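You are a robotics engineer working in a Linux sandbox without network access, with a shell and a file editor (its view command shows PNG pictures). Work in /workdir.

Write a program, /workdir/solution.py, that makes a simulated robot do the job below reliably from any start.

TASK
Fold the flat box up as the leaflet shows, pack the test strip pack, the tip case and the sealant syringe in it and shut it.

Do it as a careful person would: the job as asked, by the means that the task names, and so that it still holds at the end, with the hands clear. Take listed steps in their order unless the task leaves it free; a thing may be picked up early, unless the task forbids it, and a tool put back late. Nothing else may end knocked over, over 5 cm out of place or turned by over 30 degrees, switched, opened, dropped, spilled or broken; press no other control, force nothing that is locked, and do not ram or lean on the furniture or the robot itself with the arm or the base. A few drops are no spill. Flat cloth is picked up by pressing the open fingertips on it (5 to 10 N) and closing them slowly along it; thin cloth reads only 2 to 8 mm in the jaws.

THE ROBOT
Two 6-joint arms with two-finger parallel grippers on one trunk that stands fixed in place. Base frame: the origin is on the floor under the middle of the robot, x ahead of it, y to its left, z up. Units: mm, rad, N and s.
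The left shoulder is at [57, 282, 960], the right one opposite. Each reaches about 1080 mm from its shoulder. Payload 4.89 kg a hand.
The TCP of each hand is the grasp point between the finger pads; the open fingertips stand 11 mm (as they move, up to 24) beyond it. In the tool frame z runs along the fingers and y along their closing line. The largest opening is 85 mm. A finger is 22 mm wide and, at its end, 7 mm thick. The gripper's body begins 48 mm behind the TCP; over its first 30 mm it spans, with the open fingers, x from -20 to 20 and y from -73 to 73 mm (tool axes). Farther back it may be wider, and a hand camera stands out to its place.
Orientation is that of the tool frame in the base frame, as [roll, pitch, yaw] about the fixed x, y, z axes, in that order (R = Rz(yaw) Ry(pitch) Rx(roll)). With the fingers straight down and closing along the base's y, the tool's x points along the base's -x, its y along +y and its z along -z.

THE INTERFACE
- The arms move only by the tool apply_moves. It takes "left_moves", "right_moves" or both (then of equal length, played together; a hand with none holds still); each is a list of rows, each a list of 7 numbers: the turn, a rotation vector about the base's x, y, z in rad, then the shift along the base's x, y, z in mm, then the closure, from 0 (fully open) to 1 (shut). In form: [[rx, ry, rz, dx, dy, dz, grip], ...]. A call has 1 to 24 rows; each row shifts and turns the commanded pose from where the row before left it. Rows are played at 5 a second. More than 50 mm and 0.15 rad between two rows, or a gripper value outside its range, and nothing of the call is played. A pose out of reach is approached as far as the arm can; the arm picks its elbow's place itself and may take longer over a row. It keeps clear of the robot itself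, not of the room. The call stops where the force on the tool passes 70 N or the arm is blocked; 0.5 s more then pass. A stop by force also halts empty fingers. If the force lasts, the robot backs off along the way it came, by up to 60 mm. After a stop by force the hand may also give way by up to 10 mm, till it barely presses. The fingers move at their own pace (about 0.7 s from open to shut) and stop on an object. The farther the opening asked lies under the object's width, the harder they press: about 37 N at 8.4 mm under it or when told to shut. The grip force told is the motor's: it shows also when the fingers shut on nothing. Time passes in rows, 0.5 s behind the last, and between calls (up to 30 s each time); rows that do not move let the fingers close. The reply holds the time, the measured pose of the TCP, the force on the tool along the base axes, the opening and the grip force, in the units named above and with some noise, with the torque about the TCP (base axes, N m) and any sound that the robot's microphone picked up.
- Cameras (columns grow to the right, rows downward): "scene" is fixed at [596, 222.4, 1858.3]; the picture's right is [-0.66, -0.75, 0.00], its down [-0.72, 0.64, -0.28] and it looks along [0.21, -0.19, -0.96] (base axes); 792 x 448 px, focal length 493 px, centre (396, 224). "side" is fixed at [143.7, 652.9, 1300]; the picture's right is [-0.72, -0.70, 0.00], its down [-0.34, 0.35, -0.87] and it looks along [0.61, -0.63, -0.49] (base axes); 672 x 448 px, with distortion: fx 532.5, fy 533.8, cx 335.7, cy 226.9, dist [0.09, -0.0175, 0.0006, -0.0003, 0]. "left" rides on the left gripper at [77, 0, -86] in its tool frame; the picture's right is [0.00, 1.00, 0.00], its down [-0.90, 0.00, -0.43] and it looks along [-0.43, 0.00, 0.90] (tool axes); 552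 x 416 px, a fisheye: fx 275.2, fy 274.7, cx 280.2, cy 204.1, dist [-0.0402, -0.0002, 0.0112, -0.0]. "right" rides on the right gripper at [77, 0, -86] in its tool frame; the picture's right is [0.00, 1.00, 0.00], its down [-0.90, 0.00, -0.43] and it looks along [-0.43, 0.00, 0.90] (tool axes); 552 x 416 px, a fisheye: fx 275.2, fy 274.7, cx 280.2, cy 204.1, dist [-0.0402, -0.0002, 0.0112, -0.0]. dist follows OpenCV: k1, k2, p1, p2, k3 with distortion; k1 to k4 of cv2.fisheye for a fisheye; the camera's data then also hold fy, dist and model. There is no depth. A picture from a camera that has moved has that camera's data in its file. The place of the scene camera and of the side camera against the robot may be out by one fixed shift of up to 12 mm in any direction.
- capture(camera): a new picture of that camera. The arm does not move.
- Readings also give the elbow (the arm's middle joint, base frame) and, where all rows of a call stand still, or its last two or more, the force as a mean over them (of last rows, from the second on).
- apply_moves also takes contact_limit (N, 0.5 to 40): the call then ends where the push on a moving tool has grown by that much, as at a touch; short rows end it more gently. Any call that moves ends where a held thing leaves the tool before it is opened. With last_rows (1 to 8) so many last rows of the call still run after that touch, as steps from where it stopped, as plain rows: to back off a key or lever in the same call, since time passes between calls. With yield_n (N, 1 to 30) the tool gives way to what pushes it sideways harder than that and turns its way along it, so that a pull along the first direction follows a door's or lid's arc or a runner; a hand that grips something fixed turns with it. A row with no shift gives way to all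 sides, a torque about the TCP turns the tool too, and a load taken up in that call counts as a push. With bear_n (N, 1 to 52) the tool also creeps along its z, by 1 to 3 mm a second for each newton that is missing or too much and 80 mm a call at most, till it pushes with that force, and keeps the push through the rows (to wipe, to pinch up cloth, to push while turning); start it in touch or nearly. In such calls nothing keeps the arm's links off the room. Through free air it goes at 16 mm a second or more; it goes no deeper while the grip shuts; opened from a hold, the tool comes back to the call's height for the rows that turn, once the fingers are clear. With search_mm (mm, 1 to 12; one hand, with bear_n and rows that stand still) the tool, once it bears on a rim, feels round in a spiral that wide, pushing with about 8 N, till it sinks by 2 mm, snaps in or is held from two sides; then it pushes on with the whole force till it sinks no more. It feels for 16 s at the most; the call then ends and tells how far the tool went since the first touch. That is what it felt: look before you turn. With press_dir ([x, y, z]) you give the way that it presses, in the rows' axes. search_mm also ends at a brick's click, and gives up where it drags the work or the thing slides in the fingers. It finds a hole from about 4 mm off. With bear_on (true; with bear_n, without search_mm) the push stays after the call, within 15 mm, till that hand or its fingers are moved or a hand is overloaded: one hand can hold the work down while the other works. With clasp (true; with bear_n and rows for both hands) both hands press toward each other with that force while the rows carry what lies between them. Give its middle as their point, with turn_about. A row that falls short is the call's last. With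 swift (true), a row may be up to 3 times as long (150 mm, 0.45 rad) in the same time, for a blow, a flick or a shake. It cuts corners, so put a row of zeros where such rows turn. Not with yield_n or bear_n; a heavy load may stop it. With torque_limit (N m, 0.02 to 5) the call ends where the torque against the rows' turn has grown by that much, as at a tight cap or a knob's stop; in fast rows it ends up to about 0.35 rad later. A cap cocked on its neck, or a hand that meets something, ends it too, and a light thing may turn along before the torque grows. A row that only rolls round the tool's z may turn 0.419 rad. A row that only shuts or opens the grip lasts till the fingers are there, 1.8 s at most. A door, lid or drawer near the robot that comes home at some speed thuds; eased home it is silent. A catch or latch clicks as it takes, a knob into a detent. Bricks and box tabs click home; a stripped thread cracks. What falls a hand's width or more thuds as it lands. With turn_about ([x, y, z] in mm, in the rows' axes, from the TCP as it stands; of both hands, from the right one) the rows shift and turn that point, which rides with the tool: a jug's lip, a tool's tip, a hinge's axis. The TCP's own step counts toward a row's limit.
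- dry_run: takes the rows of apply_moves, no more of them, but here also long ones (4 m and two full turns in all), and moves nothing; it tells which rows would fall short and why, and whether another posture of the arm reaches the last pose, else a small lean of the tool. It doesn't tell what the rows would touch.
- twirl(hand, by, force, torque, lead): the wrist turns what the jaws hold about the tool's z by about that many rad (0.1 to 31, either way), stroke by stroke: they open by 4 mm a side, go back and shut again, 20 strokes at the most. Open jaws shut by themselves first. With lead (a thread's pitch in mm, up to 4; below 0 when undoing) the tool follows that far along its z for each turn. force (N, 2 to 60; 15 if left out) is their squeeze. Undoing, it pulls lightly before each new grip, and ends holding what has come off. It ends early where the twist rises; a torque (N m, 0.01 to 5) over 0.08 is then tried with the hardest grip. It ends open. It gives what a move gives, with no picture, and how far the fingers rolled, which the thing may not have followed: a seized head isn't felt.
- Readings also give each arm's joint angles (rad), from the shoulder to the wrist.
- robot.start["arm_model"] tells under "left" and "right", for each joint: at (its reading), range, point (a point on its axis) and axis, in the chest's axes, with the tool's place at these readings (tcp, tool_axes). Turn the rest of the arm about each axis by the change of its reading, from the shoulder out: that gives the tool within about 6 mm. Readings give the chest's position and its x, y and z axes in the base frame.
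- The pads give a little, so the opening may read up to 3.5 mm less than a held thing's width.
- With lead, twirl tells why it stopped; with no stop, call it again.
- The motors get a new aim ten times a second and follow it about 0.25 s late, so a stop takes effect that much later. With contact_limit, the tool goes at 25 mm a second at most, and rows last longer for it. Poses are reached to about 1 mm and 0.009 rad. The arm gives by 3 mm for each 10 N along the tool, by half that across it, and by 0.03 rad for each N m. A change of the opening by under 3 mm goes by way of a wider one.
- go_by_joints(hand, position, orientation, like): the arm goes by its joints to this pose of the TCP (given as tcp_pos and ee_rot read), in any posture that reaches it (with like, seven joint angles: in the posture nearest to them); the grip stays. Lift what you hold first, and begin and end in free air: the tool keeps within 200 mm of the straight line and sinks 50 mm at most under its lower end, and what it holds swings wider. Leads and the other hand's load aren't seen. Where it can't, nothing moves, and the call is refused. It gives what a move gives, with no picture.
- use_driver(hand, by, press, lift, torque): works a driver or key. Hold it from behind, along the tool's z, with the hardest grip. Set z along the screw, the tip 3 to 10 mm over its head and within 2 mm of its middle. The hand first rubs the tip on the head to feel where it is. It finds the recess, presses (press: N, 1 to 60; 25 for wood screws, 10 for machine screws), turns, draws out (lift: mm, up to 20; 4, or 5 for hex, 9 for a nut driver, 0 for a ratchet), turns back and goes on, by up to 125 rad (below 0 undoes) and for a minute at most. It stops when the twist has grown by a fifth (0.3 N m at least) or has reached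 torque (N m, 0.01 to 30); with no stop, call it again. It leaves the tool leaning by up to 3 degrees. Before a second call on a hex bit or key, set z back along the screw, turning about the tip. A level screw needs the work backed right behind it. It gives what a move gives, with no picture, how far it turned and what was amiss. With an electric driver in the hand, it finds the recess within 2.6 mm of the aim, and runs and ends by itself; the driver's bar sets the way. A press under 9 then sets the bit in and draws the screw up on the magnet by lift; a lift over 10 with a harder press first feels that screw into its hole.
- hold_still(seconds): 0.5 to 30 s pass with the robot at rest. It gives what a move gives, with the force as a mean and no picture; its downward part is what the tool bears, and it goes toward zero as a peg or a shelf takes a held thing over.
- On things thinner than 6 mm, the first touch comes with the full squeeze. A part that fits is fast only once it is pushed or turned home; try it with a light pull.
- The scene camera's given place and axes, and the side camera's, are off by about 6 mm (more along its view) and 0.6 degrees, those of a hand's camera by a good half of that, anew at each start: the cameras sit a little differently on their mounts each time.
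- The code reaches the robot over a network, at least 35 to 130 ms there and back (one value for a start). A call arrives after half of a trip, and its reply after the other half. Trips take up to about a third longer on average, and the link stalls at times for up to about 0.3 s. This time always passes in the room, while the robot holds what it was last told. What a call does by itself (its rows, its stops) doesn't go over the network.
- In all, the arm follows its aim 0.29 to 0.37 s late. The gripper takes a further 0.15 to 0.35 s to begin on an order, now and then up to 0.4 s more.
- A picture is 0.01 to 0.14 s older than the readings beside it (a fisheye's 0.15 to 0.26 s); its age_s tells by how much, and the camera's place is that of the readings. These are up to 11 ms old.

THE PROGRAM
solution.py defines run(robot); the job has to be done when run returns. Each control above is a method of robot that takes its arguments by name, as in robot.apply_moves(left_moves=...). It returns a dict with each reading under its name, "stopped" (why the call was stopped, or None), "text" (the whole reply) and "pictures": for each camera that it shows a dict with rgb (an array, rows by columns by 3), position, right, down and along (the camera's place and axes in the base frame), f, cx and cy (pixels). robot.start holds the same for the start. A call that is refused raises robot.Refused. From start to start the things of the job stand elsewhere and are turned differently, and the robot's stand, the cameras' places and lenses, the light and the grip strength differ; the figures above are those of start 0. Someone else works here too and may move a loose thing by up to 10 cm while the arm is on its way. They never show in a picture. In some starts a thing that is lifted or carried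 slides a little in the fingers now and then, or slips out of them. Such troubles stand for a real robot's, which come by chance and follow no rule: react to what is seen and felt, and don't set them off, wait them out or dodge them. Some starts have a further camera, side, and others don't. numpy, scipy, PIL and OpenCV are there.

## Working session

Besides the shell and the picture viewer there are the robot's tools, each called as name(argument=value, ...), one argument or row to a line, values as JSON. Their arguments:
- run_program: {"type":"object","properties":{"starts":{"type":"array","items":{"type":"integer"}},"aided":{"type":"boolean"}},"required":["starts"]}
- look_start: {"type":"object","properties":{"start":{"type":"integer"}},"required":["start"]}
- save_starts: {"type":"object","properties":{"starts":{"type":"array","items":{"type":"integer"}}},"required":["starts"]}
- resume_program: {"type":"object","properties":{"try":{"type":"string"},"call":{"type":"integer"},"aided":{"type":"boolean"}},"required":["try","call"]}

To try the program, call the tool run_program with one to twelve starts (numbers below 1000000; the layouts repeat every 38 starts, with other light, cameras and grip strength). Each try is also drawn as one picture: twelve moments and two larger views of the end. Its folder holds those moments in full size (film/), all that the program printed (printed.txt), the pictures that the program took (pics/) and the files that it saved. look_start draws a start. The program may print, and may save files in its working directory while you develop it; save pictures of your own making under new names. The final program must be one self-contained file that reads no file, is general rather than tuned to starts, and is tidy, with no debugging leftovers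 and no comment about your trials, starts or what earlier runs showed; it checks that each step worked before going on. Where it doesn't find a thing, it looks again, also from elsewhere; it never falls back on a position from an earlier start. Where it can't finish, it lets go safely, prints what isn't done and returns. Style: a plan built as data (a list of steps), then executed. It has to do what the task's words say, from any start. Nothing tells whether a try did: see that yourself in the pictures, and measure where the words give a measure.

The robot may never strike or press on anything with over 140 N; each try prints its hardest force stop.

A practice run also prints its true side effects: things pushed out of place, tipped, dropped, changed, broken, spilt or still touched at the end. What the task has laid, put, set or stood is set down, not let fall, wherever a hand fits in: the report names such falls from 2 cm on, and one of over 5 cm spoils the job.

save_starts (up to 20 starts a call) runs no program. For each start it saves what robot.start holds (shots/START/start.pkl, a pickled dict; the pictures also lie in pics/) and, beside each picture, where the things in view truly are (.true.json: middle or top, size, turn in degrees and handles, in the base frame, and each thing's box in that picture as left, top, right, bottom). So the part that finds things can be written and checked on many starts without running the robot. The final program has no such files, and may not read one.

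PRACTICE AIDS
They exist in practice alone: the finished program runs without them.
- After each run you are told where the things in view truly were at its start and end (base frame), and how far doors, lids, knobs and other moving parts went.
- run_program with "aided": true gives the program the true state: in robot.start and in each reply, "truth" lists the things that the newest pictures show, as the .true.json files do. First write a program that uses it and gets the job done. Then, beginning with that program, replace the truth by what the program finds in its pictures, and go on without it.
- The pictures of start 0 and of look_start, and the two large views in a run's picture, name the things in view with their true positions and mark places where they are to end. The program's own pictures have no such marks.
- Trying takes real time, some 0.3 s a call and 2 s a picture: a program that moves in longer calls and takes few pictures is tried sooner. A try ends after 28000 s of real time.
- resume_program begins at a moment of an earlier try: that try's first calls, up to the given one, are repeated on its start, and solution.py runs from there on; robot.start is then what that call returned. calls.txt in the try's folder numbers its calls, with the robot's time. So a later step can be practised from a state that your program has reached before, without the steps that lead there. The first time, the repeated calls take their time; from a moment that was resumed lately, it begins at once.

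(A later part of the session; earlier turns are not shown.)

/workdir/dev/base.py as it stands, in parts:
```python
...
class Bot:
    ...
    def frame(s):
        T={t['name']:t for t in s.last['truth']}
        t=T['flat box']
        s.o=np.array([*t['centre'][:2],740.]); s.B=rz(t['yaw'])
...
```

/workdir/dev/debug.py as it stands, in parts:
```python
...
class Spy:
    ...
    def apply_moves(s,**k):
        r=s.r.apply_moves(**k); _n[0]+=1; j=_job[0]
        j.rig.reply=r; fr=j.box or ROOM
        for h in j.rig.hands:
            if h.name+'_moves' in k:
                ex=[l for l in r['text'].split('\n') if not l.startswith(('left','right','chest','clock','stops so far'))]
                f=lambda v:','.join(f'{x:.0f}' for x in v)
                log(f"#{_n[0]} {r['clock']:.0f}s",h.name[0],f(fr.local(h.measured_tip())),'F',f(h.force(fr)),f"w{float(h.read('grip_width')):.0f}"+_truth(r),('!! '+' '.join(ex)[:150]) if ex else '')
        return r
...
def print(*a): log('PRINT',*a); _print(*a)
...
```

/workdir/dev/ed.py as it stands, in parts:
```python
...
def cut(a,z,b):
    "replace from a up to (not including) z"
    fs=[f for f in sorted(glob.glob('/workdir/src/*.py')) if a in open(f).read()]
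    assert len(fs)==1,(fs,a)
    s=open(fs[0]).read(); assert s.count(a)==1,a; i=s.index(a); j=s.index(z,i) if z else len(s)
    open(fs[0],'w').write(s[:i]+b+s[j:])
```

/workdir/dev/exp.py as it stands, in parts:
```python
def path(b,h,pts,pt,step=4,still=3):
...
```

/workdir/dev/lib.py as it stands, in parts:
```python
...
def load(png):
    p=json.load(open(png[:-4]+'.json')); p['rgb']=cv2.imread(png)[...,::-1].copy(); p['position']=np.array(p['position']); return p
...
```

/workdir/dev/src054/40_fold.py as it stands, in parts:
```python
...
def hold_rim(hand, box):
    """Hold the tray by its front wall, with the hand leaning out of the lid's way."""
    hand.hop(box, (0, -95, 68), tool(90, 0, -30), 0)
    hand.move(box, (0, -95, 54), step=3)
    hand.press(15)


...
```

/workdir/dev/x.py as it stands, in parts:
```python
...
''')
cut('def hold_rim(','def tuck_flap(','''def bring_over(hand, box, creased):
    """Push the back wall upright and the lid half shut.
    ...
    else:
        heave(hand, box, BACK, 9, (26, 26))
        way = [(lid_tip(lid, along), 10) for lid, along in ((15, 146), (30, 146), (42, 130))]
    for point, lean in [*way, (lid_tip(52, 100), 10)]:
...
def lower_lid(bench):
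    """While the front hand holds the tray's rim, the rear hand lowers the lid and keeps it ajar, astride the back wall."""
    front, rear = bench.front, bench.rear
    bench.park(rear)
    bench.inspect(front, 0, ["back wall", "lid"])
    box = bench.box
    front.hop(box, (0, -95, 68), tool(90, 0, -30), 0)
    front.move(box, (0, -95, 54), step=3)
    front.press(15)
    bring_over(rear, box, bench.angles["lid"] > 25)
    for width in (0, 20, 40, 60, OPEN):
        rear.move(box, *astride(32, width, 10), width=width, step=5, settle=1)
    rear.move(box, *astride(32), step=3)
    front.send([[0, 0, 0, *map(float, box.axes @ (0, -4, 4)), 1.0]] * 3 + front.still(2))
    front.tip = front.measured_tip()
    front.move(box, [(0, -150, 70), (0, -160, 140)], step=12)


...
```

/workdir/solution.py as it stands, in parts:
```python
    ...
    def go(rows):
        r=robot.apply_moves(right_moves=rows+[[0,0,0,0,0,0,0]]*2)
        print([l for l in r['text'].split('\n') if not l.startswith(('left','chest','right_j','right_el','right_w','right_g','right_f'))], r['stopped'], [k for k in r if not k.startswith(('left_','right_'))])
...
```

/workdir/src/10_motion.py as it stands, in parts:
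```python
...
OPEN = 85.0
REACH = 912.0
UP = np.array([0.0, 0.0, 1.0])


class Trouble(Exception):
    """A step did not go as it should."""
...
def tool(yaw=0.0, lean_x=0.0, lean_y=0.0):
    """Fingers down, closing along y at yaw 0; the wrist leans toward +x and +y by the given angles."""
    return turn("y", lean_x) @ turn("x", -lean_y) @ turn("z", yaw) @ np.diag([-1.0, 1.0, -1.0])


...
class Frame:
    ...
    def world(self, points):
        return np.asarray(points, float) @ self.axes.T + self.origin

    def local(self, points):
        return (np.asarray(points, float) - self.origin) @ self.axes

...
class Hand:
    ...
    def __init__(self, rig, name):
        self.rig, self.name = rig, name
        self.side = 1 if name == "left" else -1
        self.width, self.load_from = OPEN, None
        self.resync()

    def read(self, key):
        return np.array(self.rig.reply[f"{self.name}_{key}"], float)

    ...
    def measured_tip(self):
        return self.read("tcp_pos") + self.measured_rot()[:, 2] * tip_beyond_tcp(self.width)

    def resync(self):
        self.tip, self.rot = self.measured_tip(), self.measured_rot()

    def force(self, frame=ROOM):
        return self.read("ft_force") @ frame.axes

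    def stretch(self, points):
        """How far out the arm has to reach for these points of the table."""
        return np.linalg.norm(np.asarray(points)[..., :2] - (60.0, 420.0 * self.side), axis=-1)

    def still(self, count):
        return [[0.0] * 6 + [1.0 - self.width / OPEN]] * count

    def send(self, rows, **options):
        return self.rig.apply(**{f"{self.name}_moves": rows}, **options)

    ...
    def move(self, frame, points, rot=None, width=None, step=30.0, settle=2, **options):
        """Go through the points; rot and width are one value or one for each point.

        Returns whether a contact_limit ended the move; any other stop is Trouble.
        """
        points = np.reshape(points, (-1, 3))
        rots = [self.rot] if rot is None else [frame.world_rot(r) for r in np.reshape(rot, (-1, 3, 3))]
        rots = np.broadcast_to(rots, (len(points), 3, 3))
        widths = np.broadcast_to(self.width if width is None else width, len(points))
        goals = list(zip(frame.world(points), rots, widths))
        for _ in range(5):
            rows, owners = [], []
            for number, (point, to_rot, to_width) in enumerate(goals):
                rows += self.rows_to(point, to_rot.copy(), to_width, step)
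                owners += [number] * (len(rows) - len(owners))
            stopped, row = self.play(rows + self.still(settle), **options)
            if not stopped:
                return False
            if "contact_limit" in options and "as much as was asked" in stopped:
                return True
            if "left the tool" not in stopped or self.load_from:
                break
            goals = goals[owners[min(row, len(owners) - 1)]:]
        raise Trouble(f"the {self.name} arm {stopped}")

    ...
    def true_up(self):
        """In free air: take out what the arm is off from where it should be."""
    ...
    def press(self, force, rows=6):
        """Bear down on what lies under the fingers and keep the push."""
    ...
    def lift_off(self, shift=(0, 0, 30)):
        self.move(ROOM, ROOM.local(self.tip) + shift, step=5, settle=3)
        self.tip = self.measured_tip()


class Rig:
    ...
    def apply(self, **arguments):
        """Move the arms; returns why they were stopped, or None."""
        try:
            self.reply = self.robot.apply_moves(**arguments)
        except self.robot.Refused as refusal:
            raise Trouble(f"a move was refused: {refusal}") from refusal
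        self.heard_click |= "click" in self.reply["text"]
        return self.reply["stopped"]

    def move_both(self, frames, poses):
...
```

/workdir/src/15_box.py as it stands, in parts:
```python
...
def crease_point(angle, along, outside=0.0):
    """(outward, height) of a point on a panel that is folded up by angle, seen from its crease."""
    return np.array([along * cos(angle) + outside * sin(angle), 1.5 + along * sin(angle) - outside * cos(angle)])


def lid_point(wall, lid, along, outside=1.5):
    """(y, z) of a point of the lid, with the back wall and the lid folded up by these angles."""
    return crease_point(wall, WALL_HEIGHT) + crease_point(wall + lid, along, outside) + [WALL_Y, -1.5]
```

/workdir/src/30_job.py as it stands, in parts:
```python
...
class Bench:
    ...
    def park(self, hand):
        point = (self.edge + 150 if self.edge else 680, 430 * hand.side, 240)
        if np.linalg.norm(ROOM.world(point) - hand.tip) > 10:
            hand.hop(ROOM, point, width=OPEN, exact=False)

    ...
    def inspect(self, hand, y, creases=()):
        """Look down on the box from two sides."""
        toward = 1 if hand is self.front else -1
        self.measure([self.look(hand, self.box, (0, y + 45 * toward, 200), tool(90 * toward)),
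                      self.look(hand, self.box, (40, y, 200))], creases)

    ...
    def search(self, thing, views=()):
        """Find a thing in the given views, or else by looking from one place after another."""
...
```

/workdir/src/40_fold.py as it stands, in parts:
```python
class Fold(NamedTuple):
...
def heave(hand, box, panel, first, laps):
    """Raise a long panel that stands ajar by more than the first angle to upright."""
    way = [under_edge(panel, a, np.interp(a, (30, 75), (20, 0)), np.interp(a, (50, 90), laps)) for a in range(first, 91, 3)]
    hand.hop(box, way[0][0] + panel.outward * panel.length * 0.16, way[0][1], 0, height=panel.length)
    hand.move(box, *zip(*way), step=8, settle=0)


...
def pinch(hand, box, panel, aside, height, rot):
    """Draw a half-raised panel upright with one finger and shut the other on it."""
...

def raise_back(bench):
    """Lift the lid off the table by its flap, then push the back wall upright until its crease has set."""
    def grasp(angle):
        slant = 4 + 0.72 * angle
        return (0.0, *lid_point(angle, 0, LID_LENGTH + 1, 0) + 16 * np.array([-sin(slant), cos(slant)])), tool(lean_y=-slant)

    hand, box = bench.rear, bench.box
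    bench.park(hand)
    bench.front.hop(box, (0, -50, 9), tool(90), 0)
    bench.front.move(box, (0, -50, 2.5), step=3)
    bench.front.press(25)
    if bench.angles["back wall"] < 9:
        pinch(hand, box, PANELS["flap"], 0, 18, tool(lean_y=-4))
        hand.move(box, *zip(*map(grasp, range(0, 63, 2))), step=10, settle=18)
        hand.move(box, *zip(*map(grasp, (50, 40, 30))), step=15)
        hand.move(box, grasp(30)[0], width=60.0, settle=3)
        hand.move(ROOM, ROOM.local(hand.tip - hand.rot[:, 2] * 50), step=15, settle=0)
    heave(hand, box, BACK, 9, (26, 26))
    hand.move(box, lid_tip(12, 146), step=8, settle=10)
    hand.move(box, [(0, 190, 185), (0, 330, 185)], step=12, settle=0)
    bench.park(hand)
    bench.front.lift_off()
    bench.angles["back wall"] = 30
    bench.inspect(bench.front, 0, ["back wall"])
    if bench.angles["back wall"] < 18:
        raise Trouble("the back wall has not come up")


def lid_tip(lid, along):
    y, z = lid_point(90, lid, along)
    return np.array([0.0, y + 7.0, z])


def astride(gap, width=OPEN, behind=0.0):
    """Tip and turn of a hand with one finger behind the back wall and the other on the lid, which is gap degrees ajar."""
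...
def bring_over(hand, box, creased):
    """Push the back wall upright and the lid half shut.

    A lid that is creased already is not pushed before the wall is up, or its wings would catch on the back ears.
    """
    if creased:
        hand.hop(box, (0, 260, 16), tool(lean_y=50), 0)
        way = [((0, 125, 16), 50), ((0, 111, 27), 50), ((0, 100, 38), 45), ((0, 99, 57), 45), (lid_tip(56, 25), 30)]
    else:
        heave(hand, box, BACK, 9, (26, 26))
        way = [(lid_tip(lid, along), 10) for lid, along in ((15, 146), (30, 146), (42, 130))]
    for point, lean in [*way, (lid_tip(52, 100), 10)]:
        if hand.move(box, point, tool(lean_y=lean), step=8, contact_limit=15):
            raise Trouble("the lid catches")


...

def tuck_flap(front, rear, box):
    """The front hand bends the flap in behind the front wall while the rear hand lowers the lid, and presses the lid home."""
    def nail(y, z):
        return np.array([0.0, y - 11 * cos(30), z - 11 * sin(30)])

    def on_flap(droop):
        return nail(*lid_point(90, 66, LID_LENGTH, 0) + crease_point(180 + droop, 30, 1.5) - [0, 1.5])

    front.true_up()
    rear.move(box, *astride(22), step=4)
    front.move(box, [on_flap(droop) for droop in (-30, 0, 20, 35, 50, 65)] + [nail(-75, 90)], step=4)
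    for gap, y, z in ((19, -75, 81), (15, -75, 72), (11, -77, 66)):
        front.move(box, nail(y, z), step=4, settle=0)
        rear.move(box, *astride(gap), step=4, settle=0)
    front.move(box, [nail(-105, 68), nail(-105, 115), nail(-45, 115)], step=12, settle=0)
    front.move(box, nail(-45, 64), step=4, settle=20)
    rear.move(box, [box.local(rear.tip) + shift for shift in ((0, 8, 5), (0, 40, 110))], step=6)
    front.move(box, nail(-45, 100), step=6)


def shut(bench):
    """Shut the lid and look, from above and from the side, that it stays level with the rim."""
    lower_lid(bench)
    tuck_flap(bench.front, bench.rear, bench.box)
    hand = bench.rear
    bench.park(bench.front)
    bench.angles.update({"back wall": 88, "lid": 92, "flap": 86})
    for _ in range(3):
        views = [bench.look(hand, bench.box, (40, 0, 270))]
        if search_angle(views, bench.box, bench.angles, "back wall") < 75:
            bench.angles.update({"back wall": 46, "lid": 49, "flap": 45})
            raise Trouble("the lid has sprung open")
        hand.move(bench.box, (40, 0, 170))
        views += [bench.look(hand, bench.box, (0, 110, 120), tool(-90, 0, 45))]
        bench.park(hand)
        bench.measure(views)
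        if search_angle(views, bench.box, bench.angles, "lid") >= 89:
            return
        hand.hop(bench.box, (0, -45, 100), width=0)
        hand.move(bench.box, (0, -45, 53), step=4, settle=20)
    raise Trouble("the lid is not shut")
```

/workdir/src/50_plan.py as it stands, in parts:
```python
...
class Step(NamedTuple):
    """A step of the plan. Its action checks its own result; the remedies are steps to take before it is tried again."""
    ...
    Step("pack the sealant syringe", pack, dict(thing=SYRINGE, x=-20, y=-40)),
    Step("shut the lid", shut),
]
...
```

run_program(
  starts=[0],
  aided=true,
)

```text
start 0: the program ran to its end; ended at 7 s after 4 calls; force stops 0; side effects: none; picture: runs/058_start0/film.png
truly, at the start (base frame, mm): flat box middle [811.0, -83.0, 741.0], turned 23.0 degrees; test strip pack middle [710.0, 434.0, 749.0], turned -3.0 degrees; flat box inside top [810.0, -81.0, 743.0], turned 23.0 degrees; tip case middle [921.0, -321.0, 750.0], turned 173.0 degrees; sealant syringe middle [808.0, -438.0, 750.0], turned -47.0 degrees; flat box lid flap middle [677.0, 226.0, 741.0], turned to 0.0 degrees (shut 90.0, open 0.0); flat box right lid wing middle [821.0, 175.0, 741.0], turned to 0.0 degrees (shut 90.0, open 0.0); flat box lid middle [720.0, 128.0, 741.0], turned to 0.0 degrees (shut 90.0, open 0.0); flat box left lid wing middle [616.0, 86.0, 741.0], turned to 0.0 degrees (shut 90.0, open 0.0); flat box back wall middle [764.0, 25.0, 741.0], turned to -0.0 degrees (shut 90.0, open 0.0); flat box right back ear middle [877.0, 73.0, 741.0], turned to 0.0 degrees (shut 90.0, open 0.0); flat box left front ear middle [745.0, -239.0, 741.0], turned to -0.0 degrees (shut 90.0, open 0.0);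 flat box left side middle [699.0, -131.0, 741.0], turned to 0.0 degrees (shut 90.0, open 0.0); flat box left back ear middle [653.0, -24.0, 741.0], turned to 0.0 degrees (shut 90.0, open 0.0); flat box right side middle [923.0, -34.0, 741.0], turned to 0.0 degrees (shut 90.0, open 0.0)
truly, at the end (base frame, mm): flat box middle [811.0, -83.0, 741.0], turned 23.0 degrees; test strip pack middle [710.0, 434.0, 749.0], turned -3.0 degrees; flat box inside top [810.0, -81.0, 743.0], turned 23.0 degrees; tip case middle [921.0, -321.0, 750.0], turned 173.0 degrees; sealant syringe middle [808.0, -438.0, 750.0], turned -47.0 degrees; flat box lid flap middle [677.0, 226.0, 741.0], turned to 0.0 degrees (shut 90.0, open 0.0); flat box inner wall middle [880.0, -243.0, 741.0], turned to -0.0 degrees (shut 90.0, open 0.0); flat box wall top middle [869.0, -217.0, 741.0], turned to -0.0 degrees (shut 90.0, open 0.0); flat box right lid wing middle [821.0, 175.0, 741.0], turned to 0.0 degrees (shut 90.0, open 0.0); flat box lid middle [720.0, 128.0, 741.0], turned to 0.0 degrees (shut 90.0, open 0.0); flat box front wall middle [857.0, -191.0, 741.0], turned to -0.0 degrees (shut 90.0, open 0.0); flat box right front ear middle [969.0, -142.0, 741.0], turned to -0.0 degrees (shut 90.0, open 0.0); flat box left lid wing middle [616.0, 86.0, 741.0], turned to 0.0 degrees (shut 90.0, open 0.0); flat box left front ear middle [745.0, -239.0, 741.0], turned to -0.0 degrees (shut 90.0, open 0.0); flat box back wall middle [764.0, 25.0, 741.0], turned to -0.0 degrees (shut 90.0, open 0.0); flat box right back ear middle [877.0, 73.0, 741.0], turned to 0.0 degrees (shut 90.0, open 0.0)
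truly, parts that move: flat box lid flap turns from 90 (shut) to 0 (open) degrees: 0 at the start, 0 to 0 on the way, 0 at the end; flat box right lid wing turns from 90 (shut) to 0 (open) degrees: 0 at the start, 0 to 0 on the way, 0 at the end; flat box lid turns from 90 (shut) to 0 (open) degrees: 0 at the start, 0 to 0 on the way, 0 at the end; flat box left lid wing turns from 90 (shut) to 0 (open) degrees: 0 at the start, 0 to 0 on the way, 0 at the end; flat box back wall turns from 90 (shut) to 0 (open) degrees: -0 at the start, -0 to -0 on the way, -0 at the end; flat box right back ear turns from 90 (shut) to 0 (open) degrees: 0 at the start, 0 to 0 on the way, 0 at the end; flat box left front ear turns from 90 (shut) to 0 (open) degrees: -0 at the start, -0 to -0 on the way, -0 at the end; flat box left side turns from 90 (shut) to 0 (open) degrees: 0 at the start, 0 to 0 on the way, 0 at the end
['clock: 3.1', 'right_tcp_pos: [963.6, -428.8, 843.4]', 'right_ee_rot: [-3.141, 0.0, -3.141]', 'right_mean force: [0.19, -0.07, 0.31]', "right joints allow a turn about the tool's z of: [3.142, -2.793]"] None ['stopped', 'text', 'clock', "right joints allow a turn about the tool's z of", 'chest position', 'chest axes', 'truth', 'pictures']
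['clock: 4.4', 'right_tcp_pos: [963.0, -427.9, 922.9]', 'right_ee_rot: [-3.14, 0.009, 3.142]', 'right hand out of reach, approached as far as the arm can: row 3 (row 3: joint 3 at its end (1 is at the shoulder); short by 11.0 mm and 0.0 rad)', "right joints allow a turn about the tool's z of: [3.142, -2.793]"] None ['stopped', 'text', 'clock', 'right hand out of reach, approached as far as the arm can', "right joints allow a turn about the tool's z of", 'chest position', 'chest axes', 'truth', 'pictures']
['clock: 5.8', 'right_tcp_pos: [961.3, -428.4, 862.8]', 'right_ee_rot: [-3.141, 0.005, -3.141]', 'right_mean force: [0.6, -0.08, -0.53]', "right joints allow a turn about the tool's z of: [3.142, -2.793]"] None ['stopped', 'text', 'clock', "right joints allow a turn about the tool's z of", 'chest position', 'chest axes', 'truth', 'pictures']
['clock: 6.7', 'right_tcp_pos: [976.4, -427.7, 862.9]', 'right_ee_rot: [-3.14, 0.011, -3.141]', 'right hand out of reach, approached as far as the arm can: row 1 (row 1: joint 3 at its end (1 is at the shoulder); short by 15.0 mm and 0.0 rad)', "right joints allow a turn about the tool's z of: [3.142, -2.793]"] None ['stopped', 'text', 'clock', 'right hand out of reach, approached as far as the arm can', "right joints allow a turn about the tool's z of", 'chest position', 'chest axes', 'truth', 'pictures']
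```

```bash
cd /workdir && cat dev/ed.py && cp -r src dev/src057 && python3 - <<'E'
import sys; sys.path.insert(0,'dev')
def rep(f,a,b):
    s=open(f).read(); assert s.count(a)==1,(f,a,s.count(a)); open(f,'w').write(s.replace(a,b))
m='src/10_motion.py'
rep(m,"REACH = 912.0\n","REACH = 912.0\nSHOULDER_TO_WRIST, WRIST_TO_TIP = 930.0, 295.0\n")
rep(m,"""        self.width, self.load_from = OPEN, None
        self.resync()
""","""        self.shoulder = np.array([60.0, 420.0 * self.side, 960.0])
        self.width, self.load_from = OPEN, None
        self.resync()
""")
rep(m,"""        return np.linalg.norm(np.asarray(points)[..., :2] - (60.0, 420.0 * self.side), axis=-1)
""",'''        return np.linalg.norm(np.asarray(points)[..., :2] - self.shoulder[:2], axis=-1)

    def within_reach(self, tip, rot):
        """The tip's place, drawn in toward the shoulder where the arm is too short for it."""
        x, y, z = tip - WRIST_TO_TIP * rot[:, 2] - self.shoulder
        return tip - np.array([x, y, 0.0]) * max(0.0, 1 - np.sqrt((SHOULDER_TO_WRIST ** 2 - z ** 2) / (x ** 2 + y ** 2)))
''')
rep(m,"        goals = list(zip(frame.world(points), rots, widths))\n","        goals = list(zip(map(self.within_reach, frame.world(points), rots), rots, widths))\n")
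rep(m,'''        """Move the arms; returns why they were stopped, or None."""''','''        """Move the arms; returns why they were stopped or fell short, or None."""''')
rep(m,'''        return self.reply["stopped"]
''','''        short = re.search(r"out of reach.*", self.reply["text"])
        return self.reply["stopped"] or (short and short.group())
''')
rep('dev/debug.py',"if not l.startswith(('left','right','chest','clock','stops so far'))]","if 'out of reach' in l or not l.startswith(('left_','right_','left joints','right joints','chest','clock','stops so far'))]")
E
python3 - <<'E'
import pickle,numpy as np
s=pickle.load(open('/workdir/shots/0/start.pkl','rb'))
m=s['arm_model']['right']
print(type(m), m.keys() if isinstance(m,dict) else '')
import json; print(json.dumps(m,default=lambda a:np.round(a,2).tolist())[:1500])
E
```

```text
import glob
def rep(a,b,n=1):
    fs=[f for f in sorted(glob.glob('/workdir/src/*.py')) if a in open(f).read()]
    assert fs,('missing',a[:70])
    assert n==0 or sum(open(f).read().count(a) for f in fs)==n,('count',a[:70])
    for f in fs:
        s=open(f).read(); open(f,'w').write(s.replace(a,b))
def cut(a,z,b):
    "replace from a up to (not including) z"
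    fs=[f for f in sorted(glob.glob('/workdir/src/*.py')) if a in open(f).read()]
    assert len(fs)==1,(fs,a)
    s=open(fs[0]).read(); assert s.count(a)==1,a; i=s.index(a); j=s.index(z,i) if z else len(s)
    open(fs[0],'w').write(s[:i]+b+s[j:])
<class 'dict'> dict_keys(['at', 'range', 'point', 'axis', 'slides', 'tcp', 'tool_axes'])
{"at": [-0.07069, -0.04189, 0.0, 1.92178, 1.87989, 1.5708, -0.07086], "range": [[-2.96706, 2.96706], [-1.65806, 1.95477], [0.0, 0.0], [0.03491, 2.86234], [-1.15192, 4.76475], [-2.96706, 2.96706], [-3.05433, 3.05433]], "point": [[60.0, -420.0, 0.0], [69.8, -282.3, 0.0], [69.8, -282.3, 0.0], [42.7, -411.8, 424.6], [415.2, -438.2, 305.4], [424.2, -311.5, 305.4], [523.9, -318.5, 205.4]], "axis": [[0.0, 0.0, 1.0], [0.0707, 0.9975, 0.0], [0.0, 0.0, 0.0], [0.0707, 0.9975, 0.0], [-0.0707, -0.9975, 0.0], [-0.9975, 0.0707, 0.0], [0.0001, 0.0, -1.0]], "slides": [false, false, false, false, false, false, false], "tcp": [523.9, -318.5, 63.3], "tool_axes": [[-1.0, -0.0001, -0.0001], [-0.0001, 1.0, 0.0], [0.0001, 0.0, -1.0]]}
```

```bash
cd /workdir && sed -i 's/SHOULDER_TO_WRIST, WRIST_TO_TIP = 930.0, 295.0/SHOULDER_TO_WRIST, WRIST_TO_TIP = 927.0, 295.0/' src/10_motion.py && W=110 dev/st 056 15 '=|!!|PRINT' | awk '/PRINT/{p++} p>=1' | head -60; W=110 dev/st 057_start98 15 '=|!!|PRINT'
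```

```text
PRINT shut the lid: the lid has sprung open
#516 1206s r 1,45,200 F 1,-0,-1 w85 LID=54 BW=49 
#518 1209s r 41,0,199 F -0,-1,-0 w85 FL=22 LID=52 BW=45 
#531 1240s l 0,112,26 F 0,-0,-0 w0 BW=66 
#532 1242s l 0,101,38 F 1,0,-1 w0 BW=84 LID=54 
#533 1244s l -0,100,56 F 0,1,0 w0 BW=77 LID=57 
#534 1247s l 2,79,67 F -0,1,2 w0 BW=83 LID=62 
#536 1254s l 2,39,85 F 1,-0,0 w0 LID=68 
#537 1255s l 3,46,79 F 1,-1,1 w20 LID=74 BW=85 
#539 1258s l 3,61,66 F 1,0,4 w64 LID=71 
#540 1260s l 2,69,61 F 0,-1,11 w82 LID=68 
#541 1262s l 3,63,60 F -0,7,4 w86 pack=(639,-27,752,-179,0) syringe=(648,-122,753,91,0) BW=91 LID=60 RBE=93 LB
#542 1263s r -2,-108,56 F -0,-0,-0 w0 box=(664,-83,741,1,0) pack=(640,-28,752,-179,0) case=(711,-79,753,0,0) s
#543 1266s r -1,-159,140 F 0,0,0 w0 pack=(640,-29,752,-179,0) case=(712,-79,753,0,0) 
#545 1269s l 2,56,54 F -1,1,-0 w85 box=(663,-85,741,1,0) pack=(639,-30,752,-179,0) case=(711,-81,753,0,0) syri
#546 1275s r 1,-103,101 F -0,-0,0 w0 FL=36 LID=76 
#547 1277s r 1,-86,83 F -1,1,0 w0 case=(711,-80,753,0,0) FL=34 LID=83 
#548 1278s r 1,-86,76 F -0,0,0 w0 LID=85 
#550 1281s r 2,-86,66 F 1,-1,0 w0 LID=88 
#551 1282s l 2,54,50 F 0,0,-0 w85 FL=32 
#554 1288s r -0,-55,109 F 0,0,0 w0 LID=83 FL=30 
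#555 1293s r -0,-55,62 F -1,-1,8 w0 BW=88 FL=3 LID=91 
#557 1301s l 3,93,157 F -0,-0,0 w85 box=(664,-85,741,1,0) pack=(640,-30,752,-179,0) 
#558 1303s r -0,-55,96 F 1,-1,-0 w0 FL=18 LID=80 BW=86 
#559 1305s r -0,-55,241 F -0,1,-0 w0 LID=57 BW=59 
#561 1310s l 3,91,268 F 0,-1,-0 w85 BW=54 
PRINT shut the lid: the lid has sprung open
#570 1328s r -1,46,198 F -0,-1,-0 w84 box=(663,-85,741,1,0) FL=20 LID=54 BW=48 
#572 1332s r 39,-0,199 F 0,-0,-0 w84 LID=51 BW=45 
#578 1343s r 1,-96,51 F -4,-2,15 w0 box=(664,-85,741,1,0) 
#580 1348s l 2,259,102 F -0,1,0 w0 box=(664,-84,741,1,0) 
#581 1352s l 2,259,17 F -0,-0,0 w0 box=(663,-84,741,1,0) 
#582 1353s l -1,261,16 F -1,0,-0 w0 pack=(639,-30,752,-179,0) 
#583 1360s l -3,126,16 F -1,0,-0 w0 pack=(639,-29,752,-179,0) 
#584 1362s l -1,112,27 F -0,1,-1 w0 BW=66 
#585 1363s l -2,101,38 F -0,1,-0 w0 BW=84 LID=54 
#586 1365s l -2,100,57 F -0,0,2 w0 BW=76 LID=57 
#587 1367s l -1,81,68 F 1,0,0 w0 BW=82 LID=61 
#589 1374s l -1,40,87 F 0,1,0 w0 LID=67 BW=84 
#590 1376s l -1,47,80 F -1,-1,0 w20 syringe=(648,-124,753,91,0) LID=72 
#591 1377s l -1,55,74 F 2,-0,2 w41 LID=76 BW=86 
#592 1378s l -0,63,68 F 2,-0,3 w63 LID=73 
#593 1380s l -1,72,59 F -0,1,0 w85 BW=84 LID=66 
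#595 1383s r -2,-108,56 F -0,-0,0 w0 box=(663,-85,741,1,0) pack=(639,-30,752,-179,0) case=(711,-81,753,0,0) sy
#599 1390s l -0,60,56 F 0,-0,1 w85 syringe=(648,-126,753,91,0) LID=73 
#600 1396s r -0,-102,101 F -1,-1,0 w0 FL=37 BW=86 LID=75 
#601 1398s r -1,-85,85 F -0,0,-0 w0 syringe=(648,-125,753,91,0) FL=34 LID=82 
#602 1400s r -1,-86,76 F 0,-0,-0 w0 LID=85 
#604 1402s r -0,-86,66 F 0,-0,0 w0 LID=88 
#608 1408s r -0,-55,110 F 0,1,0 w0 LID=82 FL=30 
#609 1413s r 0,-56,62 F -1,-2,8 w0 box=(664,-85,741,1,0) pack=(640,-30,752,-179,0) FL=3 LID=91 
#610 1416s r 0,-56,62 F -2,-2,8 w0 case=(712,-81,753,0,0) 
#612 1423s r 0,-55,95 F 0,-0,1 w0 FL=18 LID=81 
#613 1425s r -2,-55,241 F -1,-0,-0 w0 LID=57 BW=59 
#615 1430s l -1,97,269 F -0,0,0 w85 BW=54 
PRINT shut the lid: the lid has sprung open
PRINT Not done: shut the lid
== 057_start98
#477 1145s r 0,-95,51 F -1,-1,15 w0 syringe=(596,-139,753,90,0) 
#482 1170s l 2,163,192 F 0,-0,-0 w0 LID=4 
#483 1173s l 2,100,202 F 1,1,-0 w0 LID=6 
#484 1175s l 2,62,195 F -1,1,0 w0 LID=14 
#485 1178s l 2,27,180 F 0,1,-0 w0 LID=28 
#486 1180s l 1,13,151 F 0,1,2 w0 LID=40 
#487 1183s l 2,21,117 F 0,1,2 w0 LID=49 BW=90 
#488 1186s l 1,38,88 F 0,0,2 w0 LID=57 
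#489 1187s l 1,46,82 F -1,0,3 w20 LID=61 
#491 1191s l 1,61,68 F 1,3,3 w61 LID=57 
#497 1203s l 1,57,57 F 1,1,1 w86 box=(614,-103,741,0,0) pack=(588,-48,752,180,0) case=(662,-96,753,0,0) syring
#498 1208s r -1,-101,101 F 0,-0,1 w0 FL=60 
#499 1211s r -1,-84,84 F -1,-4,2 w0 box=(614,-102,741,0,0) case=(662,-95,753,0,0) syringe=(596,-142,753,90,0) 
#500 1212s r -1,-84,75 F 0,-3,2 w0 box=(614,-101,741,0,0) pack=(588,-47,752,180,0) syringe=(596,-141,753,90,0)
#501 1213s l 1,57,54 F 0,4,-0 w86 pack=(587,-47,752,-180,0) case=(661,-94,753,0,0) 
#502 1214s r -1,-84,66 F -1,-3,1 w0 case=(662,-94,753,0,0) FL=106 LID=79 
#504 1217s r -1,-86,60 F 1,-3,0 w0 FL=104 LID=81 
#505 1218s l 2,53,51 F 0,3,2 w86 box=(614,-102,741,0,0) pack=(588,-48,752,180,0) case=(662,-95,753,0,0) syring
#506 1221s r -1,-53,109 F 1,0,-0 w0 box=(614,-103,741,0,0) case=(662,-96,753,0,0) syringe=(596,-143,753,89,0) 
#507 1227s r -1,-53,59 F 0,-0,1 w0 BW=88 FL=87 LID=93 
PRINT The box is folded, packed and shut.
```

```bash
cd /workdir && python3 - <<'E'
import sys; sys.path.insert(0,'dev')
from ed import *
cut('def raise_back(bench):','    heave(hand, box, BACK, 9, (26, 26))\n    hand.move(box, lid_tip(12','''def by_flap(angles):
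    """Tip and turn of a hand that has the flap between its fingers, with the back wall, lid and flap at these angles."""
    slant = sum(angles) - 90
    y, z = lid_point(*angles[:2], LID_LENGTH + 1, 0) + 16 * np.array([-sin(slant), cos(slant)])
    return np.array([0.0, y, z]), tool(lean_y=-slant)


def bend_by_flap(hand, box, first, bent, eased):
    """Lead the pinched flap from the first angles to the bent ones, let the creases set, ease off and let go."""
    hand.move(box, *zip(*map(by_flap, np.linspace(first, bent, 32))), step=10, settle=18)
    hand.move(box, *zip(*map(by_flap, np.linspace(bent, eased, 4)[1:])), step=15)
    hand.move(box, by_flap(eased)[0], width=60.0, settle=3)
    hand.move(ROOM, ROOM.local(hand.tip - hand.rot[:, 2] * 50), step=15, settle=0)


def raise_back(bench):
    """Lift the lid off the table by its flap, then push the back wall upright until its crease has set."""
    hand, box = bench.rear, bench.box
    bench.park(hand)
    bench.front.hop(box, (0, -50, 9), tool(90), 0)
    bench.front.move(box, (0, -50, 2.5), step=3)
    bench.front.press(25)
    if bench.angles["back wall"] < 9:
        pinch(hand, box, PANELS["flap"], 0, 18, tool(lean_y=-4))
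        bend_by_flap(hand, box, (0, 0, 94), (62, 0, 76.6), (30, 0, 85.6))
''')
cut('def bring_over(','    for width in (0, 20, 40, 60, OPEN):','''def hold_rim(bench):
    """The front hand looks how the lid stands and then bears on the top of the front wall."""
    bench.park(bench.rear)
    bench.inspect(bench.front, 0, ["back wall", "lid"])
    bench.front.hop(bench.box, (0, -95, 68), tool(90, 0, -30), 0)
    bench.front.move(bench.box, (0, -95, 54), step=3)
    bench.front.press(15)


def straighten_lid(bench):
    """Take a lid that has sprung open by its flap and bend its creases back to how they were before the shutting."""
    hold_rim(bench)
    hand, box, sprung = bench.rear, bench.box, (bench.angles["back wall"], bench.angles["lid"], 35)
    if sum(sprung[:2]) > 130:
        raise Trouble("the lid is stuck half shut")
    if sprung[1] > 15:
        tip, rot = by_flap(sprung)
        hand.hop(box, tip - 60 * rot[:, 2], rot, 70, height=300)
        hand.move(box, [tip] * 6, width=np.linspace(70, 0, 6), step=10, settle=4)
        if hand.read("grip_width") < 1.2:
            raise Trouble("the flap is not between the fingers")
        bend_by_flap(hand, box, sprung, (50, -25, 97), (38, 0, 70))
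        bench.angles.update({"back wall": 38, "lid": 5, "flap": 57})
    bench.front.lift_off()


def lower_lid(bench):
    """While the front hand holds the tray's rim, the rear hand lowers the lid and keeps it ajar, astride the back wall."""
    hold_rim(bench)
    front, rear, box = bench.front, bench.rear, bench.box
    heave(rear, box, BACK, 9, (26, 26))
    for lid, along in ((15, 146), (30, 146), (42, 130), (52, 100)):
        if rear.move(box, lid_tip(lid, along), tool(lean_y=10), step=8, contact_limit=15):
            raise Trouble("the lid catches")
''')
rep('''    Step("shut the lid", shut),''','''    Step("shut the lid", shut, remedies=(Step("straighten the lid", straighten_lid),)),''')
E
python3 dev/mock.py 0 2>&1 | tail -3; X="$(cat dev/x1.txt)" dev/mk 048_start85 12
```

```text
  trouble the sealant syringe does not lie in the box
pack the sealant syringe 441 964 764
shut the lid 486 1075 865/workdir/runs/048_start85 call 465
```

resume_program(
  try="048_start85",
  call=465,
  aided=true,
)

```text
start 85: the program ran to its end; ended at 1368 s after 121 calls; force stops 0; side effects: none; picture: runs/059_start85/film.png
truly, at the start (base frame, mm): flat box middle [794.0, -70.0, 741.0], turned 17.0 degrees; test strip pack middle [758.0, 383.0, 749.0], turned -118.0 degrees; flat box inside top [793.0, -68.0, 743.0], turned 17.0 degrees; tip case middle [912.0, -399.0, 750.0], turned 71.0 degrees; sealant syringe middle [689.0, -409.0, 750.0], turned 1.0 degrees; flat box left front ear middle [710.0, -217.0, 741.0], turned to -0.0 degrees (shut 90.0, open 0.0); flat box left side middle [677.0, -105.0, 741.0], turned to 0.0 degrees (shut 90.0, open 0.0); flat box left lid wing middle [620.0, 121.0, 741.0], turned to 0.0 degrees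 (shut 90.0, open 0.0); flat box left back ear middle [643.0, 7.0, 741.0], turned to 0.0 degrees (shut 90.0, open 0.0); flat box wall top middle [835.0, -210.0, 741.0], turned to -0.0 degrees (shut 90.0, open 0.0); flat box inner wall middle [844.0, -237.0, 741.0], turned to -0.0 degrees (shut 90.0, open 0.0); flat box front wall middle [827.0, -182.0, 741.0], turned to -0.0 degrees (shut 90.0, open 0.0); flat box lid middle [728.0, 150.0, 741.0], turned to 0.0 degrees (shut 90.0, open 0.0); flat box lid flap middle [697.0, 253.0, 741.0], turned to 0.0 degrees (shut 90.0, open 0.0); flat box back wall middle [760.0, 43.0, 741.0], turned to -0.0 degrees (shut 90.0, open 0.0); flat box right lid wing middle [834.0, 185.0, 741.0], turned to 0.0 degrees (shut 90.0, open 0.0)
truly, at the end (base frame, mm): flat box middle [663.0, -77.0, 741.0], turned 0.0 degrees; test strip pack middle [639.0, -23.0, 752.0], turned -180.0 degrees; flat box inside top [663.0, -76.0, 743.0], turned 0.0 degrees; tip case middle [711.0, -74.0, 753.0], turned 0.0 degrees; sealant syringe middle [647.0, -117.0, 753.0], turned 90.0 degrees; flat box lid flap middle [662.0, 124.0, 939.0], turned to 42.6 degrees (shut 90.0, open 0.0); flat box wall top middle [663.0, -166.0, 793.0], turned to 88.5 degrees (shut 90.0, open 0.0); flat box front wall middle [663.0, -169.0, 767.0], turned to 89.4 degrees (shut 90.0, open 0.0); flat box right front ear middle [731.0, -166.0, 767.0], turned to 89.6 degrees (shut 90.0, open 0.0); flat box inner wall middle [663.0, -162.0, 768.0], turned to 90.7 degrees (shut 90.0, open 0.0); flat box lid middle [662.0, 96.0, 840.0], turned to 44.1 degrees (shut 90.0, open 0.0); flat box right lid wing middle [753.0, 79.0, 851.0], turned to 92.9 degrees (shut 90.0, open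 0.0); flat box left lid wing middle [571.0, 79.0, 851.0], turned to 90.8 degrees (shut 90.0, open 0.0); flat box right side middle [760.0, -77.0, 767.0], turned to 89.1 degrees (shut 90.0, open 0.0); flat box left side middle [566.0, -78.0, 767.0], turned to 89.1 degrees (shut 90.0, open 0.0)
truly, parts that move: flat box left front ear turns from 90 (shut) to 0 (open) degrees: -0 at the start, -0 to -0 on the way, -0 at the end; flat box left side turns from 90 (shut) to 0 (open) degrees: 0 at the start, 0 to 89.2 on the way, 89.1 at the end; flat box left lid wing turns from 90 (shut) to 0 (open) degrees: 0 at the start, 0 to 90.9 on the way, 90.8 at the end; flat box left back ear turns from 90 (shut) to 0 (open) degrees: 0 at the start, 0 to 91.3 on the way, 91.3 at the end; flat box wall top turns from 90 (shut) to 0 (open) degrees: -0 at the start, -0 to 89 on the way, 88.5 at the end; flat box inner wall turns from 90 (shut) to 0 (open) degrees: -0 at the start, -0 to 90.7 on the way, 90.7 at the end; flat box front wall turns from 90 (shut) to 0 (open) degrees: -0 at the start, -0 to 90.5 on the way, 89.4 at the end; flat box lid turns from 90 (shut) to 0 (open) degrees: 0 at the start, -0.6 to 89 on the way, 44.1 at the end
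shut the lid: the lid has sprung open
shut the lid: the left arm out of reach, approached as far as the arm can: row 12 (row 12: joint 3 at its end (1 is at the shoulder); short by 11.0 mm and 0.017 rad)
shut the lid: the lid catches
Not done: shut the lid
```

```bash
cd /workdir && dev/st 059 15 '=|!!|PRINT|FIT' | sed -E 's/ (pack|case|syringe)=\([^)]*\)?//g' | awk '/PRINT/{p++} p>=1' | head -70
```

```text
PRINT shut the lid: the lid has sprung open
#516 1204s r 2,45,199 F -0,0,-0 w85 FL=20 LID=53 BW=50 
#518 1208s r 41,0,199 F -0,-0,0 w85 LID=50 BW=46 
FIT#519 663.2 -80.9 0.8 q0.84 {'back wall': 47, 'lid': 49} true (663, -81, 741, 1, 0)
FIT#519 663.3 -80.9 0.8 q0.77 {'back wall': 47, 'lid': 50} true (663, -81, 741, 1, 0)
#526 1225s l -2,69,302 F -0,-1,0 w71 !! left hand out of reach, approached as far as the arm can: row 12 (row 12: joint 
PRINT shut the lid: the left arm out of reach, approached as far as the arm can: row 12 (row 12: joint 3 at its end (1 i
#529 1229s l -6,73,316 F -0,-1,0 w71 !! left hand out of reach, approached as far as the arm c
#532 1234s r -1,-96,73 F -1,0,-0 w0 
FIT#539 663.1 -80.8 0.7 q0.89 {'back wall': 48, 'lid': 47} true (663, -81, 741, 1, 0)
FIT#539 663.2 -80.8 0.7 q0.91 {'back wall': 57, 'lid': 34} true (663, -81, 741, 1, 0)
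#550 1277s l -1,110,231 F -0,1,-0 w3 FL=34 LID=43 
#551 1282s l -1,244,171 F 1,-2,-0 w3 box=(663,-79,741,1,0)
#552 1288s l -1,273,128 F 0,-0,-0 w3 FL=86 LID=28 BW=8 
#554 1290s l -0,263,156 F -1,-3,-1 w3 box=(663,-78,741,0,0) FL=64 LID=26 
#555 1292s l -1,263,156 F -1,0,0 w60 FL=42 LID=31 
#557 1296s r -1,-95,73 F 1,0,-0 w0 
#559 1299s l 40,510,239 F -0,-0,-0 w85 BW=13 
FIT#564 663.0 -78.0 0.6 q0.97 {'back wall': 12, 'lid': 33} true (663, -78, 741, 0, 0)
FIT#564 663.0 -78.0 0.6 q0.97 {'back wall': 12, 'lid': 33} true (663, -78, 741, 0, 0)
#571 1330s l -1,348,8 F 0,-0,0 w0 
#573 1337s l -1,269,110 F 0,1,0 w0 LID=38 BW=16 
#574 1342s l -1,163,192 F -1,0,-0 w0 LID=53 BW=32 
#575 1345s l -0,100,202 F -0,-0,-1 w0 LID=62 BW=41 
#576 1348s l 0,62,194 F -1,-0,-0 w0 LID=66 BW=49 
#577 1350s l 1,48,192 F 1,3,0 w0 box=(663,-78,743,0,1)
#578 1351s l 1,48,191 F 1,2,1 w0 box=(663,-78,742,0,1) 
PRINT shut the lid: the lid catches
#580 1354s l 0,47,222 F -0,0,0 w0 box=(663,-78,741,0,0)
#582 1358s r -1,-95,75 F 0,1,-1 w0 box=(663,-77,741,0,0) LBE=91 
#583 1359s l 0,47,240 F -1,-0,1 w0 LID=44 
#584 1362s l 40,510,239 F -0,1,1 w85 BW=22 
PRINT Not done: shut the lid
```

```bash
cd /workdir && cp dev/src057/40_fold.py dev/src057/50_plan.py src/ && python3 - <<'E'
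import sys; sys.path.insert(0,'dev')
from ed import *
rep('def tuck_flap(front, rear, box):','def tuck_flap(front, rear, box, creased):')
rep('''    rear.move(box, *astride(22), step=4)
    front.move(box, [on_flap(droop) for droop in (-30, 0, 20, 35, 50, 65)] + [nail(-75, 90)], step=4)
''','''    if creased:
        rear.move(box, *astride(9), step=4)
        front.move(box, [(0, -160, 56), (0, -125, 56)], tool(90, 0, 8), step=5)
        rear.move(box, *astride(24), step=4)
        front.move(box, [(0, -115, 62), (0, -88, 66)], tool(90), step=3)
        front.move(box, nail(-75, 81), tool(90, 0, -30), step=4)
    else:
        rear.move(box, *astride(22), step=4)
        front.move(box, [on_flap(droop) for droop in (-30, 0, 20, 35, 50, 65)] + [nail(-75, 90)], step=4)
''')
rep('''    tuck_flap(bench.front, bench.rear, bench.box)''','''    tuck_flap(bench.front, bench.rear, bench.box, bench.angles["lid"] > 25)''')
E
X="$(cat dev/x1.txt)" dev/mk 048_start85 12
```

```text
/workdir/runs/048_start85 call 465
```

resume_program(
  try="048_start85",
  call=465,
  aided=true,
)

```text
start 85: the program ran to its end; ended at 1451 s after 158 calls; force stops 0; side effects: none; picture: runs/060_start85/film.png
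truly, at the start (base frame, mm): flat box middle [794.0, -70.0, 741.0], turned 17.0 degrees; test strip pack middle [758.0, 383.0, 749.0], turned -118.0 degrees; flat box inside top [793.0, -68.0, 743.0], turned 17.0 degrees; tip case middle [912.0, -399.0, 750.0], turned 71.0 degrees; sealant syringe middle [689.0, -409.0, 750.0], turned 1.0 degrees; flat box left front ear middle [710.0, -217.0, 741.0], turned to -0.0 degrees (shut 90.0, open 0.0); flat box left side middle [677.0, -105.0, 741.0], turned to 0.0 degrees (shut 90.0, open 0.0); flat box left lid wing middle [620.0, 121.0, 741.0], turned to 0.0 degrees (shut 90.0, open 0.0); flat box left back ear middle [643.0, 7.0, 741.0], turned to 0.0 degrees (shut 90.0, open 0.0); flat box wall top middle [835.0, -210.0, 741.0], turned to -0.0 degrees (shut 90.0, open 0.0); flat box inner wall middle [844.0, -237.0, 741.0], turned to -0.0 degrees (shut 90.0, open 0.0); flat box front wall middle [827.0, -182.0, 741.0], turned to -0.0 degrees (shut 90.0, open 0.0); flat box lid middle [728.0, 150.0, 741.0], turned to 0.0 degrees (shut 90.0, open 0.0); flat box lid flap middle [697.0, 253.0, 741.0], turned to 0.0 degrees (shut 90.0, open 0.0); flat box back wall middle [760.0, 43.0, 741.0], turned to -0.0 degrees (shut 90.0, open 0.0); flat box right lid wing middle [834.0, 185.0, 741.0], turned to 0.0 degrees (shut 90.0, open 0.0)
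truly, at the end (base frame, mm): flat box middle [663.0, -72.0, 741.0], turned 1.0 degrees; flat box inside top [663.0, -71.0, 743.0], turned 1.0 degrees; tip case middle [711.0, -68.0, 753.0], turned 0.0 degrees; sealant syringe middle [647.0, -113.0, 753.0], turned 91.0 degrees; flat box wall top middle [664.0, -161.0, 793.0], turned to 88.6 degrees (shut 90.0, open 0.0); flat box front wall middle [664.0, -164.0, 767.0], turned to 89.4 degrees (shut 90.0, open 0.0); flat box right front ear middle [732.0, -160.0, 767.0], turned to 89.6 degrees (shut 90.0, open 0.0); flat box inner wall middle [664.0, -157.0, 768.0], turned to 90.6 degrees (shut 90.0, open 0.0); flat box lid flap middle [664.0, -153.0, 772.0], turned to 87.4 degrees (shut 90.0, open 0.0); flat box lid middle [663.0, -65.0, 793.0], turned to 92.3 degrees (shut 90.0, open 0.0); flat box right lid wing middle [755.0, -67.0, 773.0], turned to 90.2 degrees (shut 90.0, open 0.0); flat box right side middle [760.0, -71.0, 767.0], turned to 89.2 degrees (shut 90.0, open 0.0); flat box left lid wing middle [571.0, -70.0, 773.0], turned to 88.7 degrees (shut 90.0, open 0.0); flat box left side middle [566.0, -74.0, 767.0], turned to 89.2 degrees (shut 90.0, open 0.0)
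truly, parts that move: flat box left front ear turns from 90 (shut) to 0 (open) degrees: -0 at the start, -0 to -0 on the way, -0 at the end; flat box left side turns from 90 (shut) to 0 (open) degrees: 0 at the start, 0 to 89.2 on the way, 89.2 at the end; flat box left lid wing turns from 90 (shut) to 0 (open) degrees: 0 at the start, 0 to 90.9 on the way, 88.7 at the end; flat box left back ear turns from 90 (shut) to 0 (open) degrees: 0 at the start, 0 to 91.2 on the way, 89.5 at the end; flat box wall top turns from 90 (shut) to 0 (open) degrees: -0 at the start, -0 to 89 on the way, 88.6 at the end; flat box inner wall turns from 90 (shut) to 0 (open) degrees: -0 at the start, -0 to 90.6 on the way, 90.6 at the end; flat box front wall turns from 90 (shut) to 0 (open) degrees: -0 at the start, -0 to 90.5 on the way, 89.4 at the end; flat box lid turns from 90 (shut) to 0 (open) degrees: 0 at the start, -0.6 to 92.3 on the way, 92.3 at the end
shut the lid: the lid has sprung open
shut the lid: the lid has sprung open
The box is folded, packed and shut.
```

```bash
cd /workdir && W=250 dev/st 060 15 '=|!!|PRINT|FIT' | sed -E 's/ (pack|case|syringe)=\([^)]*\)?//g' | awk '/PRINT/{p++} p==1' | cut -c1-120| tail -n +14 | head -40
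```

```text
#536 1253s l 1,53,74 F 1,0,2 w41 LID=76 
#537 1254s l 0,60,68 F -1,0,2 w63 LID=73 
#538 1255s l 0,70,63 F 1,-1,11 w82 LID=67 
#539 1257s l 0,64,64 F 1,7,11 w82 BW=90 RBE=90 
#540 1259s r -1,-109,56 F 0,-0,0 w0 box=(663,-82,741,1,0) 
#541 1262s r -0,-159,140 F -0,0,-0 w0 
#542 1264s l 0,55,54 F 0,4,14 w82 box=(663,-88,741,0,0) LID=79 
#543 1270s r -0,-126,55 F -0,-4,0 w0 box=(663,-89,741,0,0) FL=59 BW=87 
#544 1271s r -0,-126,55 F -1,-4,1 w0 
#546 1277s r 0,-88,66 F -0,-5,1 w0 box=(664,-89,741,0,0) FL=107 BW=85 LID=72 
#547 1280s r 1,-85,75 F -1,-2,-2 w0 box=(664,-90,741,0,0) FL=99 LID=68 
#549 1282s l 1,58,63 F 3,5,21 w85 
#550 1283s r 1,-85,66 F 0,-3,-3 w0 FL=102 LID=71 
#551 1284s l 1,56,62 F -1,6,24 w85 
#553 1286s l 1,54,61 F 1,3,25 w86 LID=73 
#554 1289s r -1,-56,106 F 2,-7,-10 w0 FL=150 LID=65 
#555 1294s r 2,-61,64 F -0,-24,9 w0 box=(665,-88,755,1,9) FL=138 BW=87 LID=84 RW=90 LW=89 
#556 1297s r 2,-61,64 F -1,-23,9 w0 
#557 1302s l 1,94,157 F 1,-0,-0 w85 box=(663,-72,741,1,0) FL=96 LID=67 BW=84 
#558 1304s r -0,-53,95 F 1,1,0 w0 box=(663,-71,741,1,0) LID=58 FL=81 BW=62 
#560 1310s r 30,-350,240 F 1,0,-1 w85 box=(663,-72,741,1,0) 
#561 1311s l 1,92,269 F -0,0,-0 w85 LID=56 BW=53 
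```

```bash
cd /workdir && python3 - <<'E'
import sys; sys.path.insert(0,'dev')
from ed import *
cut('def lower_lid(bench):','    hand = bench.rear\n    bench.park(bench.front)','''def lower_lid(front, rear, box, creased):
    """While the front hand holds the tray's rim, the rear hand lowers the lid and keeps it ajar, astride the back wall."""
    front.hop(box, (0, -95, 68), tool(90, 0, -30), 0)
    front.move(box, (0, -95, 54), step=3)
    front.press(15)
    bring_over(rear, box, creased)
    for width in (0, 20, 40, 60, OPEN):
        rear.move(box, *astride(32, width, 18 if creased else 10), width=width, step=5, settle=1)
    rear.move(box, *astride(32), step=3)
    front.send([[0, 0, 0, *map(float, box.axes @ (0, -4, 4)), 1.0]] * 3 + front.still(2))
    front.tip = front.measured_tip()
    front.move(box, [(0, -150, 70), (0, -160, 140)], step=12)
    front.true_up()


def nail(y, z):
    """Where the tip of the slanting front hand is when its foremost edge is at (y, z)."""
    return np.array([0.0, y - 11 * cos(30), z - 11 * sin(30)])


def bend_flap(front, rear, box, creased):
    """Bend the flap in until it hangs behind the front wall: from above, or end on if the lid is creased and would sag."""
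    def on_flap(droop):
        return nail(*lid_point(90, 66, LID_LENGTH, 0) + crease_point(180 + droop, 30, 1.5) - [0, 1.5])

    if creased:
        rear.move(box, *astride(11), step=4)
        front.move(box, [(0, -160, 56), (0, -125, 56)], tool(90, 0, 8), step=5)
        rear.move(box, *astride(24), step=4)
        front.move(box, [(0, -115, 62), (0, -88, 66)], tool(90), step=3)
        front.move(box, nail(-75, 81), tool(90, 0, -30), step=4)
    else:
        rear.move(box, *astride(22), step=4)
        front.move(box, [on_flap(droop) for droop in (-30, 0, 20, 35, 50, 65)] + [nail(-75, 90)], step=4)


def tuck_flap(front, rear, box):
    """The front hand guides the flap into the tray while the rear hand lowers the lid, and presses the lid home."""
    for gap, y, z in ((19, -75, 81), (15, -75, 72), (11, -77, 66)):
        front.move(box, nail(y, z), step=4, settle=0)
        rear.move(box, *astride(gap), step=4, settle=0)
    front.move(box, [nail(-105, 68), nail(-105, 115)], step=12, settle=0)
    if rear.force()[2] > 15:
        raise Trouble("the lid does not go down")
    front.move(box, nail(-45, 115), step=12, settle=0)
    front.move(box, nail(-45, 64), step=4, settle=20)
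    rear.move(box, [box.local(rear.tip) + shift for shift in ((0, 8, 5), (0, 40, 110))], step=6)
    front.move(box, nail(-45, 100), step=6)


def shut(bench):
    """Shut the lid and look, from above and from the side, that it stays level with the rim."""
    bench.park(bench.rear)
    bench.inspect(bench.front, 0, ["back wall", "lid"])
    creased = bench.angles["lid"] > 25
    lower_lid(bench.front, bench.rear, bench.box, creased)
    bend_flap(bench.front, bench.rear, bench.box, creased)
    tuck_flap(bench.front, bench.rear, bench.box)
''')
E
for r in 044 048 057; do for d in runs/${r}_*; do awk '/^STEP.*shut/{s=1} s && / [lr] [-0-9]+,5[0-9],[45][0-9] F/ && /w8[3-9]/{split($6,a,","); if(a[3]>m)m=a[3]} END{printf "%d ",m}' $d/log.txt; done; done; echo
X="$(cat dev/x1.txt)" dev/mk 048_start85 12
```

```text
4 3 0 2 4 4 2 4 3 3 3 3 2 3 3 2 1 0 2 1 2 3 /workdir/runs/048_start85 call 465
```

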